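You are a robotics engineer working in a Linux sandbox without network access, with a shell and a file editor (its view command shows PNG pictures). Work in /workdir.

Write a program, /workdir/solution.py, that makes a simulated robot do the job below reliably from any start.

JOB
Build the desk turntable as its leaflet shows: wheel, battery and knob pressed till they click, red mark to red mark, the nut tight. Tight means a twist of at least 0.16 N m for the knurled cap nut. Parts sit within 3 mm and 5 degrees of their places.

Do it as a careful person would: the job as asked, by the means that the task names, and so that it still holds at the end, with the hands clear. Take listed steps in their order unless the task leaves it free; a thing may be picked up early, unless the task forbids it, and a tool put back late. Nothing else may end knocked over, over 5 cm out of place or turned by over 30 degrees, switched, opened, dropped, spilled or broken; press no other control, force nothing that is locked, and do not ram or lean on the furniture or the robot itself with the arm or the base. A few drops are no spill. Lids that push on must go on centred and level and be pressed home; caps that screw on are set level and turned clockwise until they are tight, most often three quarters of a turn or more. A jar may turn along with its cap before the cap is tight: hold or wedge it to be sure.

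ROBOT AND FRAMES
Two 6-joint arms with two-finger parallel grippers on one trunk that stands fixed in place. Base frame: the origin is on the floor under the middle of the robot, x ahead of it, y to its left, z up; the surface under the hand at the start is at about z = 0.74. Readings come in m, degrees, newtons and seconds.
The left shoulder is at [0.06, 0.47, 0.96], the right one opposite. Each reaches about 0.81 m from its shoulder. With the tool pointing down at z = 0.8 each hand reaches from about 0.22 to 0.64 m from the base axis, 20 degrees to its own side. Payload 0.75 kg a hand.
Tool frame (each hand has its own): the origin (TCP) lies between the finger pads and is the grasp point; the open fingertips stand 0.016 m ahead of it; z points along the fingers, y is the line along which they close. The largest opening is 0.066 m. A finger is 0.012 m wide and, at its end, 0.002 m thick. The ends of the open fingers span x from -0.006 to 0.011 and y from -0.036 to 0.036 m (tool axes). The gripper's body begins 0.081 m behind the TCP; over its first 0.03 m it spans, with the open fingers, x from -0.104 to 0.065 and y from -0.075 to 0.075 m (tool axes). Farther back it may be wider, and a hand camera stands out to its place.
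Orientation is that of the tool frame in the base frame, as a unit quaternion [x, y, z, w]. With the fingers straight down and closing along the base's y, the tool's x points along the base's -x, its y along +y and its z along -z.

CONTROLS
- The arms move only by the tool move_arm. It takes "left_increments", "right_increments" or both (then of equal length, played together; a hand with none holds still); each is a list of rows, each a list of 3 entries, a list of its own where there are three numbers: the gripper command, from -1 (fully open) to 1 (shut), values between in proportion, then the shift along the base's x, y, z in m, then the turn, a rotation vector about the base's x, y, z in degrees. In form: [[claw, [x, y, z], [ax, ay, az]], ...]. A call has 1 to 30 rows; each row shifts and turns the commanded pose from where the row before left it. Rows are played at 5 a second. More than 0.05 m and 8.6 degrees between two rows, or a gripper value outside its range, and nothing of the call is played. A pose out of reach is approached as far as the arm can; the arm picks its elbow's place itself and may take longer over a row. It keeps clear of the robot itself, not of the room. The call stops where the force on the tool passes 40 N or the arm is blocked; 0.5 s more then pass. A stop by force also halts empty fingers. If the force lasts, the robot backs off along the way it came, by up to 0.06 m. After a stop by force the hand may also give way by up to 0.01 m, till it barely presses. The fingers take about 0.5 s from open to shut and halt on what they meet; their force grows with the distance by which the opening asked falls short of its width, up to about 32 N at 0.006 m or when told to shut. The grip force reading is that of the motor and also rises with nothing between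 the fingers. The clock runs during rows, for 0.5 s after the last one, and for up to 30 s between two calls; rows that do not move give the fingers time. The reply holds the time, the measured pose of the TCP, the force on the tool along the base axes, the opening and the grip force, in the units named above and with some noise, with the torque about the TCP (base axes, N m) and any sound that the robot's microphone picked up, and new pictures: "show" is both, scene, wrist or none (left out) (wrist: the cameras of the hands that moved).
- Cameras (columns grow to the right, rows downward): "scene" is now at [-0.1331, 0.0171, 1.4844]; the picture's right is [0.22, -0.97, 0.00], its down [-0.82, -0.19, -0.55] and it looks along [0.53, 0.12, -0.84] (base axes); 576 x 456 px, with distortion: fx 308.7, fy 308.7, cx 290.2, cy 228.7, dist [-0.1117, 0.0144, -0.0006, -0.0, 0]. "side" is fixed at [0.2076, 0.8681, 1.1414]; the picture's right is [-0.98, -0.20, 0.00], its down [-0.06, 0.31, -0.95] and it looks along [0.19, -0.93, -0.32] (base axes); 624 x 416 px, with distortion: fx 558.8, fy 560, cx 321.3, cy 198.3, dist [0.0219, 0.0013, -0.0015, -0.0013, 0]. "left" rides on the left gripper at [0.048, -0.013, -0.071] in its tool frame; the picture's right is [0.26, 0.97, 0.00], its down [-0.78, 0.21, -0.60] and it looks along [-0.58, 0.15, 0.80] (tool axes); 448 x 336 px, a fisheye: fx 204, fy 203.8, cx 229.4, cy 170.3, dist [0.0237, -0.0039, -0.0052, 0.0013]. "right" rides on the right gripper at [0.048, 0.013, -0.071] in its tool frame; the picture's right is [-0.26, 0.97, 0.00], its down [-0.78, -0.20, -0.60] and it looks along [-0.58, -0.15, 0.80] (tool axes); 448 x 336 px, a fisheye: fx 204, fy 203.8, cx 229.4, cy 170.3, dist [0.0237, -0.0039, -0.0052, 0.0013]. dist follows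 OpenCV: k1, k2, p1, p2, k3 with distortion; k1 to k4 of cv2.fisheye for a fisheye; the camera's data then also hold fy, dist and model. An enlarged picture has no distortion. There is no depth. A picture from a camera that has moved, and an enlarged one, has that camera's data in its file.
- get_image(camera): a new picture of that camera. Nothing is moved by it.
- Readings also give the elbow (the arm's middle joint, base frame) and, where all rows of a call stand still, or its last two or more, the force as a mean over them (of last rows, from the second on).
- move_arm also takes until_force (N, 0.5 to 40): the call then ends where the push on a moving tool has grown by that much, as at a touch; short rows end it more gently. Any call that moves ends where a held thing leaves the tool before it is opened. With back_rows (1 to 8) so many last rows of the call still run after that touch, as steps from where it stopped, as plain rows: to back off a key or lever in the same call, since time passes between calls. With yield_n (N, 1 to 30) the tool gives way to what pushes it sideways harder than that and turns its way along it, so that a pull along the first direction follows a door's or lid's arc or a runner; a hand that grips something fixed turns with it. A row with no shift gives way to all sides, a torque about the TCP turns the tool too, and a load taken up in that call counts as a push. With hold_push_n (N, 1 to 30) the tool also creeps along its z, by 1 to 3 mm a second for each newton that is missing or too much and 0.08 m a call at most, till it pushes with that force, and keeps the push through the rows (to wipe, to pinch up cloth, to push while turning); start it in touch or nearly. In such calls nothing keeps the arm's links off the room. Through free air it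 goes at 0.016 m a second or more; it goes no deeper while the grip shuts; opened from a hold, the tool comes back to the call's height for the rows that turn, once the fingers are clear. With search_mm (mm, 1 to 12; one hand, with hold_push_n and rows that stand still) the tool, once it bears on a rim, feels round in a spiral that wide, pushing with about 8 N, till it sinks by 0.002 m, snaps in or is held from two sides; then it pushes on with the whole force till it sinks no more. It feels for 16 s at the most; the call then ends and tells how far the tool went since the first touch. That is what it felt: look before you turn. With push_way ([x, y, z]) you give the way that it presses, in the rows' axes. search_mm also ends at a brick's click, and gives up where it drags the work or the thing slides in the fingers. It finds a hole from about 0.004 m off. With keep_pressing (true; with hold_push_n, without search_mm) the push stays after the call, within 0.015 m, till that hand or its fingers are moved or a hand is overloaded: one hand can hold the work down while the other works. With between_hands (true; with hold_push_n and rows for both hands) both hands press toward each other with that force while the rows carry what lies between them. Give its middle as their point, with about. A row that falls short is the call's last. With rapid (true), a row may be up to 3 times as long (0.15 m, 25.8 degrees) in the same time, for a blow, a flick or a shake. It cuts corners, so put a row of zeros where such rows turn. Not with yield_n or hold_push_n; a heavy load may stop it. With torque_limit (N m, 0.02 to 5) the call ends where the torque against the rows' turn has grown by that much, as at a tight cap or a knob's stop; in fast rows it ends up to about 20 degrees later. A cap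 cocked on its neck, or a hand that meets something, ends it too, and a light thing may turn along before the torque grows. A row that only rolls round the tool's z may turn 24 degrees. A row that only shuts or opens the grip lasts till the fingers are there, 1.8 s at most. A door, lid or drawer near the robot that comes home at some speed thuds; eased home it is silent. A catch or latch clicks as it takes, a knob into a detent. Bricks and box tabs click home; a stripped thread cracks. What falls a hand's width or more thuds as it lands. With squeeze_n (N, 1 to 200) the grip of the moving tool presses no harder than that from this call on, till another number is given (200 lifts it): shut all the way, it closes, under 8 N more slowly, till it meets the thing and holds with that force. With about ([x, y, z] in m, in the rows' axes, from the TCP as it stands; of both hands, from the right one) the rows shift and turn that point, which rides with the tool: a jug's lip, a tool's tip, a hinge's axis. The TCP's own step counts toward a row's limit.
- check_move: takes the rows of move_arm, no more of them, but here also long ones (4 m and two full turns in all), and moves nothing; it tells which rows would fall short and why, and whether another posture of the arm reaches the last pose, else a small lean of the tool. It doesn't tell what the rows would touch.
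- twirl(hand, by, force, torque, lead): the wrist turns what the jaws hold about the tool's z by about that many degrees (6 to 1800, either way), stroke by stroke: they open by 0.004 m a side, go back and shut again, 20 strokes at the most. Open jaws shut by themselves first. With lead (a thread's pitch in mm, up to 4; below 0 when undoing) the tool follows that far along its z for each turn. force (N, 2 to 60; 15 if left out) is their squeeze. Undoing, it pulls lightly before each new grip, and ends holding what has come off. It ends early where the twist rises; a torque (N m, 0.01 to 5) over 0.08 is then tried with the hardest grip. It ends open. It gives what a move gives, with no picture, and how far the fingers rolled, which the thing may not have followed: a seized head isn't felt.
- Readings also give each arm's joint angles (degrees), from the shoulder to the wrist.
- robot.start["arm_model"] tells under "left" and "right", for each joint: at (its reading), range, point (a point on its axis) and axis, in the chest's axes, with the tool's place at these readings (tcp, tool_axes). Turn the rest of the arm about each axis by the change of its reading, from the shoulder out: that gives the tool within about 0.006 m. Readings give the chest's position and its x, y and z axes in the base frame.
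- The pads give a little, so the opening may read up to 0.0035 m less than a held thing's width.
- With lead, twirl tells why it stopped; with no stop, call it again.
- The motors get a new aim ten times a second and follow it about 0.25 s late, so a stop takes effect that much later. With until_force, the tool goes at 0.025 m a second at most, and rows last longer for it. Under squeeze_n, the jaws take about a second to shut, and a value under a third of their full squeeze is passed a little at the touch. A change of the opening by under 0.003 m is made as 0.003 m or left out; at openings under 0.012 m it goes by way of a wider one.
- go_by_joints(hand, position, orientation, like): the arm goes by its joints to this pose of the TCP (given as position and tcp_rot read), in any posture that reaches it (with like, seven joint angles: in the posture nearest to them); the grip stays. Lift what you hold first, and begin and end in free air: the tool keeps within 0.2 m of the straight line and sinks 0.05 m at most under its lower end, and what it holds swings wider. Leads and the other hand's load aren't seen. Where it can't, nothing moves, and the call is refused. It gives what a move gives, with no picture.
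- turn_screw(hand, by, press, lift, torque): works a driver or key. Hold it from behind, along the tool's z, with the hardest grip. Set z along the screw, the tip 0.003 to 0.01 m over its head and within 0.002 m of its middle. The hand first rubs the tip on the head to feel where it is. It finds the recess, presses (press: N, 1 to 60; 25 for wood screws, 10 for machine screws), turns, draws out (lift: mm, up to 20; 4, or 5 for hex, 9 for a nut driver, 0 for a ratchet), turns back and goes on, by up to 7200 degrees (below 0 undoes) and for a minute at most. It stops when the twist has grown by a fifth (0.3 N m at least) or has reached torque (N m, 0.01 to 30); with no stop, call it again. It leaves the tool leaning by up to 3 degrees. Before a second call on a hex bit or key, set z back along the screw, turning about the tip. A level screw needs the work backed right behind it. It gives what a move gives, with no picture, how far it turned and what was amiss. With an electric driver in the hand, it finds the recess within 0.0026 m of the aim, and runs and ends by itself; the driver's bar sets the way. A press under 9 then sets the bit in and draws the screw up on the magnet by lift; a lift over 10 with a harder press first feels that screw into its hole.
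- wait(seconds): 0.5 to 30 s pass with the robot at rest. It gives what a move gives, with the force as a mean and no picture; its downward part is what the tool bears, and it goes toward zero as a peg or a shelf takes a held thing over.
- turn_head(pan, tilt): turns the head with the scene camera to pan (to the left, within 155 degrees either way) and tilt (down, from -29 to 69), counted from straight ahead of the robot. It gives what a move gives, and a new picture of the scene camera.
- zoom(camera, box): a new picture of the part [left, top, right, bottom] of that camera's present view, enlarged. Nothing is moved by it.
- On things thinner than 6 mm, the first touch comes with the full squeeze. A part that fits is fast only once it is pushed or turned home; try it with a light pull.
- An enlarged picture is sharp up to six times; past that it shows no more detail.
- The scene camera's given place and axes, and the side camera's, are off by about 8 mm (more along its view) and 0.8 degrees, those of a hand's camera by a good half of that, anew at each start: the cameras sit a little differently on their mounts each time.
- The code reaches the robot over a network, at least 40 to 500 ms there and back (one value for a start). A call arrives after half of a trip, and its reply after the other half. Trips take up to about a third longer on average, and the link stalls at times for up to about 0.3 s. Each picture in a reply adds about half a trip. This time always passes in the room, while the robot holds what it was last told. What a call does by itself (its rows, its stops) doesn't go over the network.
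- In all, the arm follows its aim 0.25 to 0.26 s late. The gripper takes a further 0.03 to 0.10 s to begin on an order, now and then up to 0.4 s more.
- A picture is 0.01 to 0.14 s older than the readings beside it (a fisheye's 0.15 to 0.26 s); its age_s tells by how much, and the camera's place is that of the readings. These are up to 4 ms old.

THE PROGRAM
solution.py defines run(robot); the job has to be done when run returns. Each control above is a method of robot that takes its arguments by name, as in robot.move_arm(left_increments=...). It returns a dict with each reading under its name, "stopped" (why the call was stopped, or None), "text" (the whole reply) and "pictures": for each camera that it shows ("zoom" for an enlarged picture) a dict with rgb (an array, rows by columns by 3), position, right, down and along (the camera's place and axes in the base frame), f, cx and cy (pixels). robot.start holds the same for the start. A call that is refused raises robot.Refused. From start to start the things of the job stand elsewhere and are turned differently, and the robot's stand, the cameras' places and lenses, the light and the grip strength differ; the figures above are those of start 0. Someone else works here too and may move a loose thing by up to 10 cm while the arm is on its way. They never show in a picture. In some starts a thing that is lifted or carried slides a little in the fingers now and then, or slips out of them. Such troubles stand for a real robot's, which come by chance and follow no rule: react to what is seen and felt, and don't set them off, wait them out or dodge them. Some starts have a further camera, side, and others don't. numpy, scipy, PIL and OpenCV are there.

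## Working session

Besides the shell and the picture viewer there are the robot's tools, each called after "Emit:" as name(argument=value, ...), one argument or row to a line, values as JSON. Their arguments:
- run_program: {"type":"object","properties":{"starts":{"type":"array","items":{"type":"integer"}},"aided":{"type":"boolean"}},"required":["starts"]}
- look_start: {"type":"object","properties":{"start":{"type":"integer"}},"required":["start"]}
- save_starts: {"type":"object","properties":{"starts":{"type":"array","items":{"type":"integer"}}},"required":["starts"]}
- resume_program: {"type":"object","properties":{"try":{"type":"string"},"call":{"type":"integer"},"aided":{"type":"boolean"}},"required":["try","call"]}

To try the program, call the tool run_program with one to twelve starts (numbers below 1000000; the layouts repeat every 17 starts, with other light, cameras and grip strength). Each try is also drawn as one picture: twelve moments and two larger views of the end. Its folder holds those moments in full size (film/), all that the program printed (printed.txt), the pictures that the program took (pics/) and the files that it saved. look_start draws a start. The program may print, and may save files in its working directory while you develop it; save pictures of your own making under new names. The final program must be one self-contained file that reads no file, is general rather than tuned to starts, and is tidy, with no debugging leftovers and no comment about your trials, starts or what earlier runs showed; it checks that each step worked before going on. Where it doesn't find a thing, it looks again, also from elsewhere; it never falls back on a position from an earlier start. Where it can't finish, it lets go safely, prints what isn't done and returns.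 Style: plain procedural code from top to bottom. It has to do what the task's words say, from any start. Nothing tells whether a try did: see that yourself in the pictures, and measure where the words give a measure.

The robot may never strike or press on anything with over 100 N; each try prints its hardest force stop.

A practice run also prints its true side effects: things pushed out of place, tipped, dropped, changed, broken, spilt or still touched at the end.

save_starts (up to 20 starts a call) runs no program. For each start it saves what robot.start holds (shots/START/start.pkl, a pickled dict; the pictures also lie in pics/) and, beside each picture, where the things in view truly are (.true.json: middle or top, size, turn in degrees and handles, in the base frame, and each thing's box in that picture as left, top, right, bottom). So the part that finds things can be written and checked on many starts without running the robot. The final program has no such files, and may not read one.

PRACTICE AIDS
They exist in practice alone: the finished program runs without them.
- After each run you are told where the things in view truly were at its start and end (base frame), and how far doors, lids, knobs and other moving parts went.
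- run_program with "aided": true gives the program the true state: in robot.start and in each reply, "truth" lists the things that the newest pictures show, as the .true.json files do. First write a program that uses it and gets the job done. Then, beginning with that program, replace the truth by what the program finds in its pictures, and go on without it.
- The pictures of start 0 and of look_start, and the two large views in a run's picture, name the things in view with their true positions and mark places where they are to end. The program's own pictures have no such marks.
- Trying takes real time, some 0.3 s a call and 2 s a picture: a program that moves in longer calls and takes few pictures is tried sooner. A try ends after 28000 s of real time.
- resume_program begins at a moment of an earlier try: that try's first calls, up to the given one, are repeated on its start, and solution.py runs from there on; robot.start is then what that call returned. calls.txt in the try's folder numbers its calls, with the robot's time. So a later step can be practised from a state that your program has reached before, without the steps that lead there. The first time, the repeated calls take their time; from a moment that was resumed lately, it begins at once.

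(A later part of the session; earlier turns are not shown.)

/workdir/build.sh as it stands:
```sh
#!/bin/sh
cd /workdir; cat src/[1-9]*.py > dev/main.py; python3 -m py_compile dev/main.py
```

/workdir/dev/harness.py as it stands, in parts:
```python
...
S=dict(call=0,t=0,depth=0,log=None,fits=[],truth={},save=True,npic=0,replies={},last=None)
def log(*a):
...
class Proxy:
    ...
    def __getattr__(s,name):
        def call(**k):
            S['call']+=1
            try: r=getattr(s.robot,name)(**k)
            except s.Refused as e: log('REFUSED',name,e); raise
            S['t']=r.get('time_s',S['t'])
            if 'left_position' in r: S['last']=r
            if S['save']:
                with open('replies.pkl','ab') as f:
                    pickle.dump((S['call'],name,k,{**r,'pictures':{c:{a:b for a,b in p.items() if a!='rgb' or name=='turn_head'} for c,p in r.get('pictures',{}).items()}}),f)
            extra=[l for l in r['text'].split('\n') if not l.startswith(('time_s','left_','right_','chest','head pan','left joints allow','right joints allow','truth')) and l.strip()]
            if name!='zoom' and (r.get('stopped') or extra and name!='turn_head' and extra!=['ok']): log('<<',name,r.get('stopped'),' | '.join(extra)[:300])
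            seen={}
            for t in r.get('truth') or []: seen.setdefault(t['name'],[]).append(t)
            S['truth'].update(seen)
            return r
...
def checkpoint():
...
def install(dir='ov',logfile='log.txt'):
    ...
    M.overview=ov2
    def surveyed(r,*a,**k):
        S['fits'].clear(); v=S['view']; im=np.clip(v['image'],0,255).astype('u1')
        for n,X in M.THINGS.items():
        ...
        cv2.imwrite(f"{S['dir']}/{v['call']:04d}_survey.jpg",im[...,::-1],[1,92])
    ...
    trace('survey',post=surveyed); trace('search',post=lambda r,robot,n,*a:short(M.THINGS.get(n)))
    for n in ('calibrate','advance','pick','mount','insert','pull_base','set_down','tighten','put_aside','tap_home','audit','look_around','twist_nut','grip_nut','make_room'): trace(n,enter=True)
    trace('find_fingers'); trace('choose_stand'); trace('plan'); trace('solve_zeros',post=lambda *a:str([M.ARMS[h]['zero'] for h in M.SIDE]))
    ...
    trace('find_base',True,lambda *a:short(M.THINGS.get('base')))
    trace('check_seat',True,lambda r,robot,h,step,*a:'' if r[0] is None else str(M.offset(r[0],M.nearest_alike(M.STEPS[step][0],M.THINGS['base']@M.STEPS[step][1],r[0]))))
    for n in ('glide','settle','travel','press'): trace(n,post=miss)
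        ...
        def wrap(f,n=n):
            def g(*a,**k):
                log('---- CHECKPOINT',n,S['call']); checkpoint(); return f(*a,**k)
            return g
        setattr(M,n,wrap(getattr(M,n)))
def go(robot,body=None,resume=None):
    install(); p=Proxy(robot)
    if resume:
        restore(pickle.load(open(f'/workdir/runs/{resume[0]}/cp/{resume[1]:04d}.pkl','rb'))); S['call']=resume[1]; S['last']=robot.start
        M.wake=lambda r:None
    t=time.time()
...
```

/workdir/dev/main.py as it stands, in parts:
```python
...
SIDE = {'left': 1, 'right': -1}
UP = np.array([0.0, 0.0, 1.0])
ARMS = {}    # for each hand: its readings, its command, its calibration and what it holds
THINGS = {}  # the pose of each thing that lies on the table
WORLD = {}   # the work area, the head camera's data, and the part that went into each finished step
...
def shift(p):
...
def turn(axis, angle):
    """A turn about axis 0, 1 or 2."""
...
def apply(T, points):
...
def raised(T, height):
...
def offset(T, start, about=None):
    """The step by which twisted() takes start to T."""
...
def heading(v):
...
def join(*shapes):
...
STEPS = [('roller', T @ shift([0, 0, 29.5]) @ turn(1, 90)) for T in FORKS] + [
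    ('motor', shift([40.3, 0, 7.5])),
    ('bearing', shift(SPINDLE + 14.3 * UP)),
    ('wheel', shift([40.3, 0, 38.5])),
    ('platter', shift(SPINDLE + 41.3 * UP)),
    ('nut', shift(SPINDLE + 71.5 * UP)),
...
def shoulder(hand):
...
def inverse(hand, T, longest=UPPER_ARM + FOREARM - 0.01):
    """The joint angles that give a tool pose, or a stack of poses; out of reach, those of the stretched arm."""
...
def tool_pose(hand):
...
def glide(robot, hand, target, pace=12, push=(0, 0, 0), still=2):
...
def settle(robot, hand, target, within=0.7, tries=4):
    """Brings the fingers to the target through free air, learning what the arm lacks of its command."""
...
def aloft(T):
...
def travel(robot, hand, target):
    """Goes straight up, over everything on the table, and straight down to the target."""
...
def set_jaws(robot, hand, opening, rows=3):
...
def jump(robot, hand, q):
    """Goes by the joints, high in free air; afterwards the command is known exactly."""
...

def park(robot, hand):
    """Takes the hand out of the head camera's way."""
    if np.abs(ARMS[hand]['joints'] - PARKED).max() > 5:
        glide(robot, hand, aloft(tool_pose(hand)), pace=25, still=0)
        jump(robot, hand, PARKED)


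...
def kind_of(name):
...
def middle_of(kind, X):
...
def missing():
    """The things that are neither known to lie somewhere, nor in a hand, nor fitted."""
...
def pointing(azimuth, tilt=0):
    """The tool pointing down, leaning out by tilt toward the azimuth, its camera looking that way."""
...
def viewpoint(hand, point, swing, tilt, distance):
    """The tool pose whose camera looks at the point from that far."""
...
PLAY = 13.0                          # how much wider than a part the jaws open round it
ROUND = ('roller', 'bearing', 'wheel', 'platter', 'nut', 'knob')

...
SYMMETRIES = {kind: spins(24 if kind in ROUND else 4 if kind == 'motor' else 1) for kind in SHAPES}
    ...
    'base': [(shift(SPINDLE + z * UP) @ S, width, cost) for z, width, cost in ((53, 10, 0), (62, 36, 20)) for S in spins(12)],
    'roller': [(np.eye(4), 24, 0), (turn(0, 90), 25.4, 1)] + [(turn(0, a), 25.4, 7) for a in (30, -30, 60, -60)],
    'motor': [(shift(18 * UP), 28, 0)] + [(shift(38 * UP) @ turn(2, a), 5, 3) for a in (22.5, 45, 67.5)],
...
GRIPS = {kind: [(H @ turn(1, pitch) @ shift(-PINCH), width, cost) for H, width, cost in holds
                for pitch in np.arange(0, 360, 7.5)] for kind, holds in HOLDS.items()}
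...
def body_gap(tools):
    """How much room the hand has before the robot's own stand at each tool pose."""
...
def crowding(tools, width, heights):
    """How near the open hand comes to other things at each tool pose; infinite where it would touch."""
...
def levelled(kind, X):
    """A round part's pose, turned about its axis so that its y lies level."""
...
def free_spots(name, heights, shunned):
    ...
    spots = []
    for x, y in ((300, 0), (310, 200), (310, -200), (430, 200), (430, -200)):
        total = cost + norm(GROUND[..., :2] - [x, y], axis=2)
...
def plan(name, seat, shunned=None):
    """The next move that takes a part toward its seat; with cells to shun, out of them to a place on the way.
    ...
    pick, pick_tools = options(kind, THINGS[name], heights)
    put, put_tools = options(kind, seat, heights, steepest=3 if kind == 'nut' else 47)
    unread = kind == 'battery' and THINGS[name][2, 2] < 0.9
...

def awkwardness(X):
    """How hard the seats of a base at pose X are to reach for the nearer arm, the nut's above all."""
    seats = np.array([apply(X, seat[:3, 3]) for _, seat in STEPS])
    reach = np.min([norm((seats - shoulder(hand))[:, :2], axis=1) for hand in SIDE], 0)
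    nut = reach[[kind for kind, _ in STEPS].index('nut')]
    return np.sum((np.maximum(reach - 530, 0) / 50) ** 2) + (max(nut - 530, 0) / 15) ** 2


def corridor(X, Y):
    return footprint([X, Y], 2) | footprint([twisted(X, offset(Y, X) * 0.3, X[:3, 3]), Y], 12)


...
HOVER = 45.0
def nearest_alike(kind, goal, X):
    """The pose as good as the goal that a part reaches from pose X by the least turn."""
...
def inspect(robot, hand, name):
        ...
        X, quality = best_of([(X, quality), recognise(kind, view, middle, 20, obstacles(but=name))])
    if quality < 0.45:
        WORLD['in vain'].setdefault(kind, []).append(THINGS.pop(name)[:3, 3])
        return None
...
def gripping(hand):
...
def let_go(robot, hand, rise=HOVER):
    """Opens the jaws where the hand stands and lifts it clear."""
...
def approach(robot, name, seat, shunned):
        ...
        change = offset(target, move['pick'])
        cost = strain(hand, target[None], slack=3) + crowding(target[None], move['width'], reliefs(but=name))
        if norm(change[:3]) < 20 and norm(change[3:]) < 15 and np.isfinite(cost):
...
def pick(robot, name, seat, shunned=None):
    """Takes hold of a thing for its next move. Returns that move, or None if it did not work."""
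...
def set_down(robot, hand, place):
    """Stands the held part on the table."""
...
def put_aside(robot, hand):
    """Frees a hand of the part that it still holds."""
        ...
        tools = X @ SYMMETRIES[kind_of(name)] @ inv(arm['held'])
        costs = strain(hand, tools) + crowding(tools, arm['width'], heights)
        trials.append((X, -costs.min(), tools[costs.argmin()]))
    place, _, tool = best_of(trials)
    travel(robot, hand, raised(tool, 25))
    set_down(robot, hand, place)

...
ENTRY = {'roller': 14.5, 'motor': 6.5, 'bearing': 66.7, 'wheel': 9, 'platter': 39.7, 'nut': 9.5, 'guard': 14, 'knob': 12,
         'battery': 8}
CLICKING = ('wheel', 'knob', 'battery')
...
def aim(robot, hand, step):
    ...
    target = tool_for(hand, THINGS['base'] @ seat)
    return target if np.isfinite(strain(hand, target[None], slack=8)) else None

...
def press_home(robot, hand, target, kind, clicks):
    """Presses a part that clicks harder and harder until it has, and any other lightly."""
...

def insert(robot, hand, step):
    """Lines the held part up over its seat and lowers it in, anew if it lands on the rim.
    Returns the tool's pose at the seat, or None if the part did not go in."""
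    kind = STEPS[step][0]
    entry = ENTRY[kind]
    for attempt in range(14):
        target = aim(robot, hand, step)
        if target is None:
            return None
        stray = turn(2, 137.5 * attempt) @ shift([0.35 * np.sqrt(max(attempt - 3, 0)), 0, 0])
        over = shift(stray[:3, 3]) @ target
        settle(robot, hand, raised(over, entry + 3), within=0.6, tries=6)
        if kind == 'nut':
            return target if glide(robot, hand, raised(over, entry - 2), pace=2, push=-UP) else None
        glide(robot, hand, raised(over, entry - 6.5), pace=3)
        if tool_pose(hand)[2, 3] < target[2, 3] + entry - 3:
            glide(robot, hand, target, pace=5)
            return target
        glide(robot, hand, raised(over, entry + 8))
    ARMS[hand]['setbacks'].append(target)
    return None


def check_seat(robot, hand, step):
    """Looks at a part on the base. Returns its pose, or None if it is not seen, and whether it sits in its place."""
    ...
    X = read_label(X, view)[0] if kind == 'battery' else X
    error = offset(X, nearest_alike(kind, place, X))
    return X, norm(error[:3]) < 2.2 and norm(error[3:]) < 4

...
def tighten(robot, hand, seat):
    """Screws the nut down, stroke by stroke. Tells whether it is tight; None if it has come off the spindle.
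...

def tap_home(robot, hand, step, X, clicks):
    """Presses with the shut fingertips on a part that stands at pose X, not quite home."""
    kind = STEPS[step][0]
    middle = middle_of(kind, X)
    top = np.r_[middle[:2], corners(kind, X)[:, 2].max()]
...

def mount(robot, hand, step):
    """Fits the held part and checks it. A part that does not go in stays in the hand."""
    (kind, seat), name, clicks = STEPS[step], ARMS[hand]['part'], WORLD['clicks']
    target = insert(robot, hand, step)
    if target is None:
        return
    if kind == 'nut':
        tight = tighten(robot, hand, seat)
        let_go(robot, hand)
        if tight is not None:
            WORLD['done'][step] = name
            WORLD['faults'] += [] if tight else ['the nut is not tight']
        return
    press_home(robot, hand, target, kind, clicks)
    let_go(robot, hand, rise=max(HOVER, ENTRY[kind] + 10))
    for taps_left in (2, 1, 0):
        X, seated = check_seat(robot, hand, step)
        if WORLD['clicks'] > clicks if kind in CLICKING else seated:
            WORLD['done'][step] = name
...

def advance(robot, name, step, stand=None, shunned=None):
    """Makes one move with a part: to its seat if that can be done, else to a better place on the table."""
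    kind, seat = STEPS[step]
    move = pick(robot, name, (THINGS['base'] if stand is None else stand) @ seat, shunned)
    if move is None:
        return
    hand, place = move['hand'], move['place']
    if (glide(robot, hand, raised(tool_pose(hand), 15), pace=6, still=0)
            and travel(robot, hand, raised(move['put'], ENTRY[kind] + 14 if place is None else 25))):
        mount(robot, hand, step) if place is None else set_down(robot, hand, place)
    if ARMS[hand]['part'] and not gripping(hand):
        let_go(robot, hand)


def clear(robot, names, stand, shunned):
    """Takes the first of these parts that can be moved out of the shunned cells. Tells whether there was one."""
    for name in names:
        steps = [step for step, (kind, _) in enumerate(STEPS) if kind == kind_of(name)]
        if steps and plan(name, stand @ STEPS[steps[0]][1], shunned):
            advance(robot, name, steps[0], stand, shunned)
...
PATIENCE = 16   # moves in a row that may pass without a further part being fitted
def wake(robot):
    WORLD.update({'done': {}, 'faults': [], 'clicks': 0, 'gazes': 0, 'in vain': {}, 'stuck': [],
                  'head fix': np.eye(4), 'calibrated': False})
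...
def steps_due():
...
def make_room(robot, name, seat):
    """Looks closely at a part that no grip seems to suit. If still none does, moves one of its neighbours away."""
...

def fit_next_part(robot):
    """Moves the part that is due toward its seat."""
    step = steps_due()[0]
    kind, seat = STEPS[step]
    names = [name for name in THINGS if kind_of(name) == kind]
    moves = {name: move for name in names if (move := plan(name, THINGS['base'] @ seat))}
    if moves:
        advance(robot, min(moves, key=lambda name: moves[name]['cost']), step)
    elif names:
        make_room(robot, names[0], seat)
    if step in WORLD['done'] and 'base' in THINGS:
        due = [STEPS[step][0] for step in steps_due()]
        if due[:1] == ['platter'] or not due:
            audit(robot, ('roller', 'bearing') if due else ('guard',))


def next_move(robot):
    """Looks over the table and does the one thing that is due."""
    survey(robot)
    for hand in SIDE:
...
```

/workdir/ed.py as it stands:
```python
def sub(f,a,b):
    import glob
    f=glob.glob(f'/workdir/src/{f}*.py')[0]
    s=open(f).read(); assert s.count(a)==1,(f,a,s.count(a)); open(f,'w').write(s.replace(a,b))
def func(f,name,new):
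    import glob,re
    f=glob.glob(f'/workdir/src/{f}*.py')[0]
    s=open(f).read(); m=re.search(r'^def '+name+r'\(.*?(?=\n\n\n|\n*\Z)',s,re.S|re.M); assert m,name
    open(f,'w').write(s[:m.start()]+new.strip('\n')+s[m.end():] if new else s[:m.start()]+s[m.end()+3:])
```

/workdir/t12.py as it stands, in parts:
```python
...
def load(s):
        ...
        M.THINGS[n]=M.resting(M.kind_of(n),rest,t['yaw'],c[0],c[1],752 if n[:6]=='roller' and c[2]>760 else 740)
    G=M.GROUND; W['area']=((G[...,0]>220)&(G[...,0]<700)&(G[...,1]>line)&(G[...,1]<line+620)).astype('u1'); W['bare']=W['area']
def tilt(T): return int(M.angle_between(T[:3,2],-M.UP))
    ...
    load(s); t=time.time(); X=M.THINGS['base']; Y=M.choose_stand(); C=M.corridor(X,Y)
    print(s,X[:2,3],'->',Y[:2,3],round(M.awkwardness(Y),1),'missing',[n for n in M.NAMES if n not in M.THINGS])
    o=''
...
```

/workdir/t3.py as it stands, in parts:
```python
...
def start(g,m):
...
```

```bash
cd /workdir && python3 - <<'E'
from ed import *
func(6,'strain','''
def strain(hand, kind, tools, slack=0):
    """How awkward each tool pose is for the arm with such a part; infinite where it is out of reach.
    The platter is too heavy for a stretched arm. A pose like one that has not worked costs more."""
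    _, upper, elbow, roll, pitch, spin = np.abs(inverse(hand, tools) - ARMS[hand]['zero']).T
    tilt = np.degrees(np.arccos(np.clip(-tools[:, 2, 2], -1, 1)))
    gap = body_gap(tools)
    lever = norm((tools[:, :3, 3] - shoulder(hand))[:, :2], axis=1) * (kind == 'platter')
    cost = ((tilt / 40) ** 2 + (roll / 120) ** 2 + (spin / 160) ** 4 + 15 * tools[:, 2, 1] ** 2
            + sum(np.maximum([(70 - elbow) / 25, (35 - pitch) / 20, (20 - gap) / 7, (lever - 560) / 40], 0) ** 2))
    for T in ARMS[hand]['setbacks']:
        cost += 3 * ((norm(tools[:, :3, 3] - T[:3, 3], axis=1) < 25) & (norm(tools[:, :3, :3] - T[:3, :3], axis=(1, 2)) < 0.5))
    margin = np.min([(66 - upper) * 1.5, (elbow - 32) / 2, 150 - elbow, 120 - roll, pitch - 15, 115 - pitch,
                     (160 - spin) / 3, gap, (660 - lever) / 3], 0)
    return np.where(margin > -slack, cost, np.inf)
''')
func(6,'options','''
def options(kind, X, heights, seating=False):
    """For each hand and grip: the least cost of holding the part at pose X, and the tool's pose for it.
    Seating takes a steeper tool and no slantwise grip, and the base's far end has to show beside the platter."""
    grips, widths, costs = map(np.array, zip(*GRIPS[kind]))
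    tools = levelled(kind, X) @ SYMMETRIES[kind] @ grips[:, None]
    most_tilt = 61 if not seating else 3 if kind == 'nut' else 47
    usable = (-tools[..., 2, 2] > np.cos(np.radians(most_tilt))) & (np.abs(tools[..., 2, 1]) < 0.3)
    usable[(costs == SLANTWISE) & seating] = False
    cost = np.full((2,) + usable.shape, np.inf)
    if usable.any():
        cost[:, usable] = [strain(hand, kind, tools[usable]) for hand in SIDE]
    for width in set(widths):
        chosen = np.isfinite(cost).any(0) & (widths == width)[:, None]
        cost[:, chosen] += crowding(tools[chosen], width, heights)
    if seating and kind == 'platter':
        cost += 3 * (tools[..., :3, 0] @ X[:3, 0]) ** 2
    return (cost.min(2) + costs).ravel(), tools[np.arange(len(grips)), cost.argmin(2)].reshape(-1, 4, 4)
''')
sub(6,"options(kind, seat, heights, steepest=3 if kind == 'nut' else 47)","options(kind, seat, heights, seating=True)")
sub(6,"[(turn(0, a), 25.4, 7) for a","[(turn(0, a), 25.4, SLANTWISE) for a")
sub(6,"ROUND = (","SLANTWISE = 7                        # the cost of a grip across a roller's corner\nROUND = (")
func(6,'awkwardness','''
def awkwardness(X):
    """How hard the seats of a base at pose X are to reach for the nearer arm, the nut's above all,
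    and how hard it is for one arm to bring the platter."""
    seats = np.array([apply(X, seat[:3, 3]) for _, seat in STEPS])
    reaches = np.array([norm((seats - shoulder(hand))[:, :2], axis=1) for hand in SIDE])
    spindle = reaches[:, [kind for kind, _ in STEPS].index('nut')]
    platter = [norm((THINGS['platter'][:3, 3] - shoulder(hand))[:2]) if 'platter' in THINGS else 0 for hand in SIDE]
    return (np.sum((np.maximum(reaches.min(0) - 530, 0) / 50) ** 2) + (max(spindle.min() - 530, 0) / 15) ** 2
            + min(max(np.maximum(spindle, platter).min() - 590, 0) / 20, 2.5))
''')
sub(8,"strain(hand, target[None], slack=3)","strain(hand, kind_of(name), target[None], slack=3)")
sub(8,"strain(hand, tools) + crowding","strain(hand, kind_of(name), tools) + crowding")
sub(8,"strain(hand, target[None], slack=8)","strain(hand, kind, target[None], slack=8)")
sub(8,"    if quality < 0.45:\n        WORLD['in vain']","    if quality < 0.5:\n        WORLD['in vain']")
E
./build.sh && python3 t12.py 2>&1 | cut -c1-260
```

```text
0 [540.  70.] -> [475. 195.] 3.3 missing ['holder']
   clear  roller 3 l22>20(5)* motor l0>0(3)*
     rol l0>0(1) rol l0>0(3) rol l17>30(1) mot l0>0(0) bea l0>0(0) whe l15>15(0) pla r7>7(63)* r7>7(63)* r7>7(63)* r7>7(63)* LOOP nut l0>0(0) gua l37>37(3) kno l0>0(0) bat l7>7(10)* l37>52(7)* l7>7(1) 6
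1 [500.  32.] -> [340.   0.] 0.1 missing []
   clear  roller 2 l0>0(3)* guard r0>0(3)* battery r45>45(7)*
     rol l7>37(6) rol l0>0(0) rol l0>0(5) mot l7>7(1) bea l0>0(0) whe l15>15(1) pla r15>15(1) nut l0>0(2) gua r0>0(0) kno r0>0(0) bat r7>7(0) 12
2 [534.  -6.] -> [355. -75.] 0.4 missing ['holder']
   clear  guard r0>0(3)* wheel r15>15(3)* knob r7>7(3)*
     rol l7>7(1) rol r15>15(1) rol l7>7(1) mot l22>22(3) bea l15>15(0) whe r0>0(0) pla r7>7(0) nut r0>0(0) gua r0>0(0) kno r7>7(0) bat r30>60(7)* r0>0(0) 2
3 [493. 116.] -> [460. 195.] 3.0 missing ['holder']
   clear 
     rol l0>0(0) rol l0>0(0) rol l0>0(0) mot l7>7(0) bea l0>0(0) whe l7>7(0) pla r0>0(8)* l22>22(5) nut l0>0(0) gua l0>0(0) kno l15>15(1) bat r37>52(7)* l0>0(1) 2
4 [566.   9.] -> [325.  15.] 0.1 missing []
   clear  motor r7>7(3)* guard r7>7(3)* wheel l0>0(3)*
     rol l15>15(1) rol l7>37(6) rol l0>0(1) mot r0>0(0) bea l0>0(0) whe l7>7(0) pla r15>15(1) nut r0>0(3) gua r0>0(0) kno r0>0(0) bat r0>0(9)* r45>45(6)* r0>0(0) 6
5 [517.  10.] -> [ 400. -120.] 0.4 missing []
   clear  guard r22>22(7)* knob r0>0(3)*
     rol l15>15(1) rol r37>7(6) rol l0>15(3) mot NONE bea l22>22(1) whe r22>22(2) pla r7>7(0) nut r0>0(0) gua r30>30(2) kno r0>0(0) bat r7>7(10)* r45>45(6)* r0>0(0) 6
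6 [537.   7.] -> [325. -60.] 0.0 missing []
   clear  bearing r7>7(3)* guard r0>0(3)* wheel l0>0(4)* nut r7>7(3)* knob r22>22(4)*
     rol l24>22(4) rol l7>7(1) rol l0>0(0) mot r0>0(0) bea r0>0(0) whe l15>15(1) pla r0>0(0) nut r0>0(0) gua r0>0(0) kno r0>0(0) bat r37>52(6)* r0>0(0) 2
7 [523. -15.] -> [325.   0.] 0.1 missing []
   clear  roller 1 l15>0(7)* motor l0>0(63)* guard r0>0(3)* wheel l7>7(4)* nut r0>0(4)*
     rol l0>0(0) rol l30>30(3) rol l15>0(7) mot l15>15(1) bea l0>0(0) whe l7>7(0) pla r15>15(1) nut r0>0(1) gua r0>0(0) kno r0>0(0) bat r7>7(9)* r45>45(6)* r0>0(0) 10
8 [544. -74.] -> [ 400. -120.] 0.1 missing []
   clear  motor r0>0(3)* nut r7>7(3)* battery l45>45(6)* knob r0>0(3)*
     rol l15>15(0) rol l37>37(3) rol l22>37(4) mot r0>0(0) bea l22>22(1) whe r15>15(2) pla r0>0(0) nut r0>0(0) gua r7>7(0) kno r0>0(0) bat r7>7(0) 2
9 [484.  -9.] -> [370. -15.] 1.0 missing []
   clear  roller 1 l7>7(3)* roller 3 l0>0(3)* guard r0>0(3)* nut l0>0(3)*
     rol l0>0(0) rol l7>7(1) rol l0>0(1) mot l15>15(2) bea l0>0(0) whe l15>15(1) pla r15>15(1) nut l0>0(0) gua r0>0(0) kno r0>0(0) bat r30>60(8)* r0>0(0) 9
10 [556. -20.] -> [325.  15.] 0.1 missing ['holder']
   clear  roller 3 l0>0(3)* wheel l0>0(3)* nut l15>15(5)* knob r0>0(3)*
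     rol l0>0(1) rol l0>0(0) rol l0>0(0) mot l7>7(0) bea l0>0(0) whe l7>7(0) pla r15>15(1) nut l0>0(1) gua r0>0(0) kno r0>0(0) bat r0>0(9)* r45>45(6)* r0>0(0) 6
11 [560.  -1.] -> [355. -75.] 0.0 missing []
   clear  roller 2 l0>0(3)* motor r7>7(3)* nut r15>15(4)*
     rol l27>22(5) rol l22>22(1) rol l7>7(1) mot r0>0(0) bea l7>7(0) whe l22>22(3) pla r0>0(0) nut r0>0(0) gua r0>0(0) kno r0>0(0) bat r7>7(9)* r45>45(6)* r0>0(0) 6
12 [543.   2.] -> [340.   0.] 0.1 missing []
   clear  motor r7>7(3)* guard r0>0(3)* wheel l7>7(4)* nut r0>0(4)*
     rol l0>0(0) rol l7>7(0) rol l0>0(0) mot r7>7(0) bea l0>0(0) whe l7>7(1) pla r15>15(1) nut r0>0(1) gua r0>0(0) kno r22>22(1) bat r0>0(9)* r45>45(6)* r0>0(0) 3
13 [551. -27.] -> [340. -30.] 0.5 missing []
   clear  roller 3 l15>0(20)* motor r0>0(3)* wheel r7>7(3)* nut r0>0(3)* battery l0>0(7)*
     rol l0>0(0) rol l10>45(4) rol l0>0(0) mot r0>0(0) bea l0>0(0) whe r0>0(0) pla r7>7(0) nut r0>0(0) gua r0>0(0) kno r0>0(0) bat l45>45(11)* r30>30(5)* r0>0(0) 7
14 [548. -17.] -> [400.   0.] 2.6 missing []
   clear  wheel l0>0(3)*
     rol l22>22(3) rol l7>7(0) rol l7>16(3) mot r15>15(1) bea l15>15(1) whe l7>7(0) pla r7>7(0) nut r0>0(0) gua r22>22(3) kno l7>7(0) bat r37>52(7)* l0>0(0) 2
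15 [473.  35.] -> [325.   0.] 0.1 missing []
   clear  bearing l0>0(3)* motor r15>15(4)* wheel r0>0(3)* battery l30>30(9)*
     rol l0>0(0) rol l7>37(4) rol l9>37(4) mot r0>0(0) bea l0>0(0) whe r0>0(0) pla r15>15(1) nut r0>0(1) gua l15>15(1) kno r0>0(0) bat l45>45(9)* r15>15(2) 2
16 [536. -21.] -> [ 370. -120.] 0.0 missing []
   clear  roller 1 r7>7(3)* bearing r0>0(3)* guard r22>22(5)* nut r22>22(9)* battery r22>22(7)* knob r0>0(3)*
     rol r0>0(3) rol l37>37(3) rol l7>16(3) mot r15>15(1) bea r15>15(0) whe l37>37(4) pla r0>0(0) nut r0>0(0) gua r22>22(2) kno r0>0(0) bat r45>45(6)* r0>0(0) 6
```

```bash
cd /workdir && python3 - <<'E'
from ed import *
sub(6,"""            + sum(np.maximum([(70 - elbow) / 25, (35 - pitch) / 20, (20 - gap) / 7, (lever - 560) / 40], 0) ** 2))""",
"""            + sum(np.maximum([(upper - 62) / 4, (70 - elbow) / 25, (35 - pitch) / 20, (20 - gap) / 7,
                              (lever - 560) / 40], 0) ** 2))""")
sub(6,"(66 - upper) * 1.5,","(69.5 - upper) * 3,")
s=open('t12.py').read()
s=s.replace("    G=M.GROUND;","""    if 'holder' not in M.THINGS:
        import glob,pickle
        for f in sorted(glob.glob(f'runs/017_start{s}/cp/*.pkl'))[2:3]: M.THINGS['holder']=pickle.load(open(f,'rb'))[1]['holder']
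    G=M.GROUND;""")
open('t12.py','w').write(s)
E
./build.sh && python3 t12.py 0 2 3 5 10 2>&1 | cut -c1-260
cat > solution.py <<'E'
import sys; sys.path.insert(0,'/workdir/dev')
import harness as H, main as M, numpy as np
def body(robot):
    t=[t for t in robot.start['truth'] if 'platter' in t['name']][0]
    M.wake(robot); hand='right'; c=np.array(t['centre'])*1000; c[2]=760
    T=M.pointing(M.heading(c-M.shoulder(hand)),30); T=M.shift(c-M.apply(T,M.PINCH))@T
    M.ARMS[hand].update(claw=-1,width=36)
    M.travel(robot,hand,M.raised(T,30)); M.settle(robot,hand,M.raised(T,30),2); M.glide(robot,hand,M.raised(T,4)); M.set_jaws(robot,hand,0,5)
    M.glide(robot,hand,M.raised(T,110))
    for tilt,r in ((30,600),(30,630),(30,660),(45,660),(45,680),(45,700)):
        P=M.shift(M.shoulder(hand)*[1,1,0]+[0,0,865])@M.turn(2,20)@M.shift([r,0,0])@M.pointing(0,tilt)
        H.log('reach',tilt,r)
        M.glide(robot,hand,P); M.glide(robot,hand,M.raised(P,50),pace=25); H.log(M.ARMS[hand]['joints'])
    M.glide(robot,hand,M.raised(T,110)); M.glide(robot,hand,M.raised(T,4)); M.let_go(robot,hand)
def run(robot): H.go(robot,body)
E
```

```text
Traceback (most recent call last):
  File "/workdir/t12.py", line 33, in <module>
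    load(s); t=time.time(); X=M.THINGS['base']; Y=M.choose_stand(); C=M.corridor(X,Y)
    ~~~~^^^
  File "/workdir/t12.py", line 18, in load
    for f in sorted(glob.glob(f'runs/017_start{s}/cp/*.pkl'))[2:3]: M.THINGS['holder']=pickle.load(open(f,'rb'))[1]['holder']
                                                                                       ~~~~~~~~~~~~~~~~~~~~~~~~~~~~^^^^^^^^^^
KeyError: 'holder'
```

Emit:
run_program(
  starts=[2],
  aided=true,
)

```text
start 2: the program ran to its end; ended at 55 s after 23 calls; force stops 0; side effects: none; picture: runs/018_start2/film.png
truly, at the start (base frame, m): turntable base middle [0.534, -0.006, 0.781], turned -105.0 degrees; roller middle [0.337, 0.104, 0.752], turned 78.0 degrees; roller middle [0.295, 0.096, 0.752], turned -108.0 degrees; roller middle [0.54, 0.245, 0.752], turned 138.0 degrees; brass bearing middle [0.374, 0.176, 0.754], turned 161.0 degrees; stepper motor middle [0.311, 0.219, 0.76], turned 100.0 degrees; dotted platter middle [0.576, -0.264, 0.755], turned -81.0 degrees; wheel guard middle [0.339, -0.088, 0.768], turned -102.0 degrees; drive wheel middle [0.35, 0.035, 0.747], turned 95.0 degrees; knurled cap nut middle [0.3, -0.258, 0.748], turned -19.0 degrees; battery pack middle [0.444, -0.285, 0.751], turned 27.0 degrees; speed knob middle [0.379, -0.163, 0.75], turned -127.0 degrees; green plug middle [0.405, -0.429, 0.745], turned 0.0 degrees; green plug middle [0.451, -0.429, 0.745], turned 0.0 degrees; white plug middle [0.346, -0.429, 0.746], turned 0.0 degrees; white plug middle [0.3, -0.429, 0.746], turned 0.0 degrees
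truly, at the end (base frame, m): turntable base middle [0.534, -0.006, 0.781], turned -105.0 degrees; roller middle [0.337, 0.104, 0.752], turned 78.0 degrees; roller middle [0.295, 0.096, 0.752], turned -108.0 degrees; roller middle [0.54, 0.245, 0.752], turned 138.0 degrees; brass bearing middle [0.374, 0.176, 0.754], turned 161.0 degrees; stepper motor middle [0.311, 0.219, 0.76], turned 100.0 degrees; dotted platter middle [0.577, -0.266, 0.755], turned -86.0 degrees; wheel guard middle [0.339, -0.088, 0.768], turned -102.0 degrees; drive wheel middle [0.35, 0.035, 0.747], turned 95.0 degrees; knurled cap nut middle [0.3, -0.258, 0.748], turned -19.0 degrees; battery pack middle [0.444, -0.285, 0.751], turned 27.0 degrees; speed knob middle [0.379, -0.163, 0.75], turned -127.0 degrees; green plug middle [0.451, -0.429, 0.745], turned 0.0 degrees; green plug middle [0.405, -0.429, 0.745], turned 0.0 degrees; white plug middle [0.346, -0.429, 0.746], turned 0.0 degrees; turntable leaflet middle [0.826, -0.098, 0.873], turned -85.0 degrees
done 0 cpu 1 calls 23 t 55.0 real 38
```

```bash
cd /workdir && W=150 ./lg 018_start2 | tail -32; sed -i 's/))\[2:3\]: M.THINGS\[.holder.\]=pickle.load(open(f,.rb.))\[1\]\[.holder.\]/))[2:]:\n            D=pickle.load(open(f,"rb"))[1]\n            if "holder" in D: M.THINGS["holder"]=D["holder"]; break/' t12.py; python3 t12.py 0 2 3 5 10 2>&1 | cut -c1-260
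```

```text
4 settle 2 err[-1.4 -1.4 -1.8 -0. 0.3 -0. ] F[1.1 1. 3.1]
5 glide err[-0.8 0.1 -1.4 -0.1 0. -0.2] F[-5.6 -2.7 3.2]
6 set_jaws 0 5 w35.2
7 glide err[-2.5 1. -8.4 -0.4 0.9 0. ] F[ 0.4 0.3 -6.4]
7 reach 30 600
8 glide err[-2.3 1.2 -4.3 -0.3 0.7 0.1] F[-7.8 -2.6 -1.2]
9 glide err[ -2.2 -0.3 -10. -0.4 1.4 -0.1] F[ 2.3 0.4 -5.8]
9 [20.1 34.1 74.1 -0.1 43.2 0.3]
9 reach 30 630
10 glide err[-1.8 -0.6 -5.5 -0.2 0.8 -0.1] F[-9.4 -3.6 -0.2]
11 glide err[ -2.5 -0.5 -12.3 -0.5 1.4 -0.2] F[ 1.3 -0.1 -6.9]
11 [20.1 40.6 62.9 -0.2 47.9 0.4]
11 reach 30 660
12 glide err[-0.8 0.8 -4.9 0. 0.4 0.2] F[-11. -3.8 0.3]
13 glide err[ -2.2 0.3 -12.2 -0.3 1. 0.2] F[ 0.5 0.1 -6.4]
13 [20.1 48.4 48.6 0.1 54.1 -0.2]
13 reach 45 660
14 glide err[ -4.3 -0.2 -13.7 -0.2 1.5 -0. ] F[11.8 4.4 -5.1]
15 glide err[ -3. -0.4 -13.3 -0.6 1.5 0.1] F[ 1.1 0.1 -6.8]
15 [20.1 40. 70.2 -0.1 26.4 0.1]
15 reach 45 680
16 glide err[-2.6 -0.3 -5.1 -0.2 0.8 -0.1] F[-9.7 -4.5 0.4]
17 glide err[ -3.2 0.3 -12.6 -0.2 1.2 -0.1] F[ 4.4 1.5 -6. ]
17 [20.1 44.2 62.6 0. 29.5 0.2]
17 reach 45 700
18 glide err[-2.4 -0.3 -6. -0.1 0.9 -0.2] F[-11.7 -4.6 0. ]
19 glide err[ -3.7 0.1 -13.9 -0.6 1.1 0.4] F[ 1.8 0.1 -5.8]
19 [20.1 49.1 53.5 0.3 33.6 -0.6]
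20 glide err[-3.5 -1.8 -9.9 -0.4 1. -0.2] F[ 7. 2.3 -4.8]
21 glide err[ 0.6 -0.2 2.7 -0.2 -0.4 0.4] F[-5.8 -2.7 7.1]
22 set_jaws 49.00 4 w48.6
23 glide err[-1.5 0.3 -5.5 -0. 0.5 0.1] F[ 0.8 0.6 -4.1]
0 [540.  70.] -> [325.  45.] 1.5 missing []
   clear  bearing l0>0(3)* motor l7>7(3)* wheel r0>0(3)* nut l0>0(3)* battery l7>7(8)* knob l0>0(3)*
     rol l0>0(0) rol l0>0(0) rol l15>28(5)* l17>30(1) mot l0>0(0) bea l0>0(0) whe r7>7(0) pla r22>22(4) nut l0>0(0) gua r0>0(0) kno l7>7(0) bat l37>52(8)* r0>0(0) 7
2 [534.  -6.] -> [355. -75.] 0.4 missing []
   clear  guard r0>0(3)* wheel r15>15(3)* knob r7>7(3)*
     rol l7>7(1) rol r15>15(1) rol l15>0(5) mot l37>37(4) bea l15>15(0) whe r0>0(0) pla r7>7(0) nut r0>0(0) gua r0>0(0) kno r7>7(0) bat r30>60(7)* r0>0(0) 2
3 [493. 116.] -> [460. 135.] 5.7 missing []
   clear 
     rol l0>0(0) rol l7>7(0) rol l0>0(0) mot l7>7(1) bea l0>0(0) whe l7>7(0) pla r0>0(63)* r0>0(63)* r0>0(63)* r0>0(63)* LOOP nut l0>0(0) gua l7>7(0) kno l15>15(1) bat r37>52(9)* l7>7(3) 2
5 [517.  10.] -> [ 400. -120.] 0.4 missing []
   clear  guard r22>22(7)* knob r0>0(3)*
     rol l15>15(1) rol r37>7(6) rol l0>15(4) mot r52>52(16)* r7>7(0) bea l22>22(1) whe r22>22(2) pla r7>7(0) nut r0>0(0) gua r30>30(2) kno r0>0(0) bat r7>7(10)* r45>45(6)* r0>0(0) 6
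10 [556. -20.] -> [325.  15.] 0.1 missing []
   clear  roller 3 l0>0(3)* wheel l7>7(4)* nut l15>15(4)* knob r0>0(3)*
     rol l0>0(3) rol l7>37(6) rol l0>0(0) mot l7>7(0) bea l0>0(0) whe l7>7(0) pla r15>15(1) nut l0>0(0) gua r0>0(0) kno r0>0(0) bat r0>0(9)* r45>45(6)* r0>0(0) 10
```

```bash
cd /workdir && W=200 ./lg 017_start3 0 214 'choose_stand|pull_base|advance [a-z]+ ' ; ls runs/017_start3/ov | grep survey | head -20 | paste -s;  ./mo 1 1 $(ls runs/017_start3/ov/*survey* | sed -n '2p;9p')
```

```text
66 choose_stand -> <460.0,135.0,738.8 t0.1 y-92> 
66 advance motor 3 <460.0,135.0,738.8 t0.1 y-92> .
82 choose_stand -> <385.0,120.0,741.5 t0.5 y-92> 
82 advance guard 8 <385.0,120.0,741.5 t0.5 y-92> .
98 choose_stand -> <445.0,135.0,742.9 t0.4 y-92> 
98 pull_base <445.0,135.0,742.9 t0.4 y-92>
107 pull_base 
112 choose_stand -> <452.5,131.5,738.5 t0.0 y-79> 
112 advance roller 3 0
135 choose_stand -> <451.4,130.6,740.1 t0.5 y-79> 
135 advance roller 1 1
159 choose_stand -> <385.0,120.0,740.0 t0.2 y-79> 
159 pull_base <385.0,120.0,740.0 t0.2 y-79>
169 pull_base 
173 advance roller 2 2
196 advance motor 3
214 advance platter 6 <381.2,117.7,740.1 t0.2 y-76> .
0004_survey.jpg	0052_survey.jpg	0081_survey.jpg	0097_survey.jpg	0110_survey.jpg	0134_survey.jpg	0158_survey.jpg	0172_survey.jpg	0195_survey.jpg	0209_survey.jpg	0229_survey.jpg	0241_survey.jpg	0266_survey.jpg	0288_survey.jpg	0310_survey.jpg	0336_survey.jpg	0358_survey.jpg
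```

View /workdir/v/a.png

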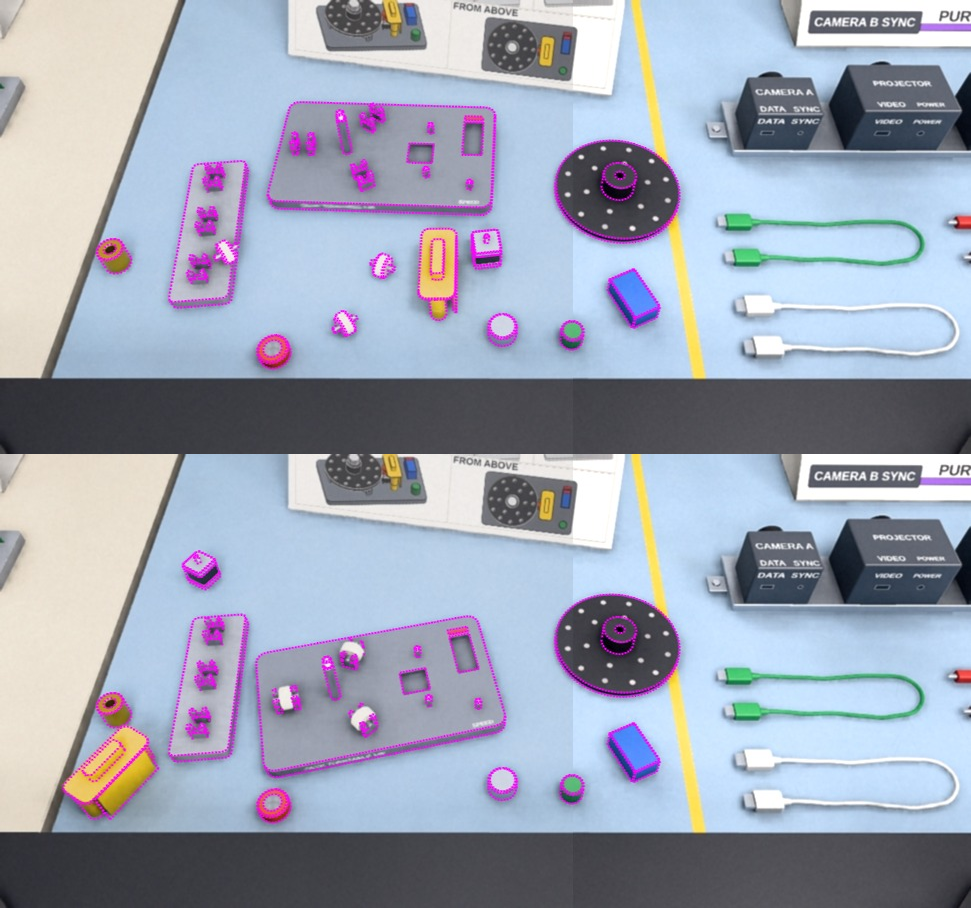

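```bash
cd /workdir && python3 - <<'E'
from ed import *
sub(6,"+ min(max(np.maximum(spindle, platter).min() - 590, 0) / 20, 2.5))","+ max(np.maximum(spindle, platter).min() - 600, 0) / 15)")
sub(6,"(lever - 560) / 40]","(lever - 580) / 40]")
sub(6,"(660 - lever) / 3]","(685 - lever) / 3]")
sub(6,"((300, 0), (310, 200), (310, -200), (430, 200), (430, -200))","((300, 0), (310, 200), (310, -200), (430, 200), (430, -200), (460, 0))")
func(3,'park','''
def park(robot, hand):
    """Takes the hand out of the head camera's way."""
    if np.abs(ARMS[hand]['joints'] - PARKED).max() > 5 and glide(robot, hand, aloft(tool_pose(hand)), pace=25, still=0):
        jump(robot, hand, PARKED)
''')
func(8,'insert','''
def insert(robot, hand, step):
    """Lines the held part up over its seat and lowers it in, anew if it lands on the rim.
    Returns the tool's pose at the seat, or None if the part did not go in."""
    kind = STEPS[step][0]
    entry = ENTRY[kind]
    for attempt in range(14):
        target = aim(robot, hand, step)
        if target is None:
            return None
        stray = turn(2, 137.5 * attempt) @ shift([0.35 * np.sqrt(max(attempt - 3, 0)), 0, 0])
        over = shift(stray[:3, 3]) @ target
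        settle(robot, hand, raised(over, entry + 3), within=0.6, tries=6)
        if kind == 'nut':
            return target if glide(robot, hand, raised(over, entry - 2), pace=2, push=-UP) else None
        glide(robot, hand, raised(over, entry - 6.5), pace=3)
        if tool_pose(hand)[2, 3] < target[2, 3] + entry - 3:
            glide(robot, hand, target, pace=5)
            return target
        glide(robot, hand, raised(over, entry + 8))
    return None
''')
sub(8,"""    error = offset(X, nearest_alike(kind, place, X))
    return X, norm(error[:3]) < 2.2 and norm(error[3:]) < 4""","""    error = offset(X, nearest_alike(kind, place, X), middle_of(kind, place))
    return X, norm(error[:2]) < 2.2 and -4 < error[2] < 2.3 and norm(error[3:]) < 5""")
func(8,'mount','''
def mount(robot, hand, step):
    """Fits the held part and checks it. A part that does not go in stays in the hand."""
    (kind, seat), name, clicks = STEPS[step], ARMS[hand]['part'], WORLD['clicks']
    target = insert(robot, hand, step)
    if target is None:
        return
    if kind == 'nut':
        tight = tighten(robot, hand, seat)
        let_go(robot, hand)
        if tight is not None:
            WORLD['done'][step] = name
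            WORLD['faults'] += [] if tight else ['the nut is not tight']
        return
    press_home(robot, hand, target, kind, clicks)
    let_go(robot, hand, rise=max(HOVER, ENTRY[kind] + 10))
    confirm(robot, hand, step, name, clicks)
''')
sub(8,"def mount(robot","""def examine(robot, hand, step):
    \"\"\"Checks a part's seat from aslant, and in doubt with the other hand too. Returns the last hand and what it saw.\"\"\"
    for hand in sorted(SIDE, key=lambda each: each != hand):
        park(robot, other_hand(hand))
        travel(robot, hand, viewpoint(hand, apply(THINGS['base'], 30 * UP), 0, 25, 260))
        X, seated = check_seat(robot, hand, step)
        if seated:
            break
    return X, seated


def mount(robot""")
E
grep -n "'left' if hand" src/*.py
```

```text
src/8_handling.py:69:        park(robot, 'left' if hand == 'right' else 'right')
```

```bash
cd /workdir && python3 - <<'E'
from ed import *
func(8,'examine','')
func(8,'audit','')
func(8,'mount','''
def audit(robot, steps):
    """Looks at the parts of these steps from aslant, in doubt from both sides.
    One that is out of its place is to be fitted again."""
    doubtful = dict.fromkeys(steps)
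    for hand in SIDE:
        if doubtful:
            park(robot, OTHER[hand])
            travel(robot, hand, viewpoint(hand, apply(THINGS['base'], 30 * UP), 0, 25, 260))
        for step in list(doubtful):
            name = WORLD['done'].pop(step)
            doubtful[step], seated = check_seat(robot, hand, step)
            WORLD['done'][step] = name
            if seated:
                del doubtful[step]
    for step, X in doubtful.items():
        name = WORLD['done'].pop(step)
        if X is not None:
            THINGS[name] = X


def click_home(robot, hand, step, clicks):
    """Presses again on a part that has not clicked yet. Tells whether it has then."""
    for _ in range(3):
        X, _ = check_seat(robot, hand, step)
        if X is not None and WORLD['clicks'] == clicks:
            tap_home(robot, hand, step, X, clicks)
    return WORLD['clicks'] > clicks


def mount(robot, hand, step):
    """Fits the held part and checks it. A part that does not go in stays in the hand."""
    (kind, seat), name, clicks = STEPS[step], ARMS[hand]['part'], WORLD['clicks']
    target = insert(robot, hand, step)
    if target is None:
        return
    if kind == 'nut':
        tight = tighten(robot, hand, seat)
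        let_go(robot, hand)
        if tight is not None:
            WORLD['done'][step] = name
            WORLD['doubts'][step] = None if tight else 'the nut is not tight'
        return
    press_home(robot, hand, target, kind, clicks)
    let_go(robot, hand, rise=max(HOVER, ENTRY[kind] + 10))
    if kind in CLICKING:
        fast = WORLD['clicks'] > clicks or click_home(robot, hand, step, clicks)
        WORLD['doubts'][step] = None if fast else f'the {kind} has not clicked'
    else:
        fast = check_seat(robot, hand, step)[1]
    WORLD['done'][step] = name
    if not fast:
        audit(robot, [step])
''')
func(8,'click_home','''
def click_home(robot, hand, step, clicks):
    """Presses again on a part that has not clicked yet. Tells whether it has then."""
    for _ in range(2):
        if WORLD['clicks'] == clicks and (X := check_seat(robot, hand, step)[0]) is not None:
            tap_home(robot, hand, STEPS[step][0], X, clicks)
    return WORLD['clicks'] > clicks
''')
sub(8,"fast = WORLD['clicks'] > clicks or click_home(","fast = click_home(")
sub(8,"def tap_home(robot, hand, step, X, clicks):","def tap_home(robot, hand, kind, X, clicks):")
sub(8,"""not quite home.\"\"\"
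    kind = STEPS[step][0]
""","""not quite home.\"\"\"
""")
sub(8,"park(robot, 'left' if hand == 'right' else 'right')","park(robot, OTHER[hand])")
sub(1,"UP = np","OTHER = {'left': 'right', 'right': 'left'}\nUP = np")
func(8,'advance','''
def advance(robot, name, step, stand=None, shunned=None):
    """Makes one move with a part: to its seat if that can be done, else to a better place on the table."""
    kind, seat = STEPS[step]
    move = pick(robot, name, (THINGS['base'] if stand is None else stand) @ seat, shunned)
    if move is None:
        return
    hand, arm, place = move['hand'], ARMS[move['hand']], move['place']
    if (glide(robot, hand, raised(tool_pose(hand), 15), pace=6, still=0)
            and travel(robot, hand, raised(move['put'], ENTRY[kind] + 14 if place is None else 25))):
        mount(robot, hand, step) if place is None else set_down(robot, hand, place)
    elif gripping(hand) and norm((tool_pose(hand) - move['pick'])[:2, 3]) < 40:
        arm['setbacks'].append(move['pick'])
        set_down(robot, hand, move['pose'])
    if arm['part'] and gripping(hand):
        arm['setbacks'].append(move['put'])
    elif arm['part']:
        let_go(robot, hand)
''')
sub(8,"""    travel(robot, hand, raised(tool, 25))
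    set_down(robot, hand, place)""","""    if not gripping(hand) or travel(robot, hand, raised(tool, 25)):
        set_down(robot, hand, place)""")
sub(9,"'faults': [],","'doubts': {},")
func(9,'fit_next_part','''
def fit_next_part(robot):
    """Moves the part that is due toward its seat; one that lies nowhere may be in its seat already.
    What the platter will cover is checked before, and the guard at the end."""
    step = steps_due()[0]
    kind, seat = STEPS[step]
    names = [name for name in THINGS if kind_of(name) == kind]
    moves = {name: move for name in names if (move := plan(name, THINGS['base'] @ seat))}
    if moves:
        advance(robot, min(moves, key=lambda name: moves[name]['cost']), step)
    elif names:
        make_room(robot, names[0], seat)
    elif kind != 'nut':
        WORLD['done'][step] = next(name for name in missing() if kind_of(name) == kind)
        audit(robot, [step])
    due = [STEPS[step][0] for step in steps_due()]
    if step in WORLD['done'] and due[:1] in (['platter'], []):
        audit(robot, [step for step in WORLD['done'] if STEPS[step][0] in (('roller', 'bearing') if due else ('guard',))])
''')
func(9,'run','''
def run(robot):
    wake(robot)
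    most, idle = 0, 0
    while steps_due() and idle < PATIENCE:
        try:
            next_move(robot)
        except Exception as error:
            print('A move was broken off:', repr(error))
        idle = 0 if len(WORLD['done']) > most else idle + 1
        most = max(most, len(WORLD['done']))
    for hand in SIDE:
        if ARMS[hand]['part']:
            put_aside(robot, hand)
        park(robot, hand)
    faults = [*filter(None, WORLD['doubts'].values()), *[f'the {STEPS[step][0]} is not fitted' for step in steps_due()]]
    print('Not done: ' + '; '.join(faults) + '.' if faults else 'The turntable is built.')
''')
E
./build.sh; python3 t12.py 0 3 2>&1 | cut -c1-260
python3 - <<'E'
s=open('/workdir/dev/harness.py').read()
s=s.replace("log('---- CHECKPOINT',n,S['call']); checkpoint(); return f(*a,**k)","""log('---- CHECKPOINT',n,S['call']); checkpoint()
                try: return f(*a,**k)
                except Exception:
                    if n=='next_move': log('EXC',traceback.format_exc()); S['depth']=0
                    raise""")
s=s.replace("'grip_nut','make_room')","'grip_nut','make_room','click_home')")
s=s.replace("M.THINGS['base']@M.STEPS[step][1],r[0]))))","M.THINGS['base']@M.STEPS[step][1],r[0]),M.middle_of(M.STEPS[step][0],r[0]))))")
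s=s.replace("        M.wake=lambda r:None","        M.wake=lambda r:None; M.WORLD.setdefault('doubts',{})")
s=s.replace("if name!='zoom' and (r.get","if r.get('heard'): log('heard',r['heard'])\n            extra=[l for l in extra if not l.startswith(('stops so far','heard'))]\n            if name!='zoom' and (r.get")
open('/workdir/dev/harness.py','w').write(s)
E
cat > solution.py <<'E'
import sys; sys.path.insert(0,'/workdir/dev')
import harness as H
def run(robot): H.go(robot)
E
cp solution.py dev/stub.py
```

```text
0 [540.  70.] -> [325.  45.] 1.4 missing []
   clear  bearing l0>0(3)* motor l7>7(3)* wheel r0>0(3)* nut l0>0(3)* battery l7>7(8)* knob l0>0(3)*
     rol l0>0(0) rol l0>0(0) rol l15>28(5)* l17>30(1) mot l0>0(0) bea l0>0(0) whe r7>7(0) pla r22>22(3) nut l0>0(0) gua r0>0(0) kno l7>7(0) bat l37>52(8)* r0>0(0) 7
3 [493. 116.] -> [325.  45.] 1.4 missing []
   clear  roller 1 l0>0(3)* roller 2 l7>7(3)* motor r7>7(3)* guard l15>15(4)* nut l0>0(3)* knob r0>0(3)*
     rol l0>0(0) rol l7>7(0) rol l0>0(0) mot r0>0(0) bea l0>0(0) whe l7>7(0) pla r22>22(3) nut l0>0(0) gua l15>15(0) kno r0>0(0) bat r30>60(7)* r0>0(0) 8
```

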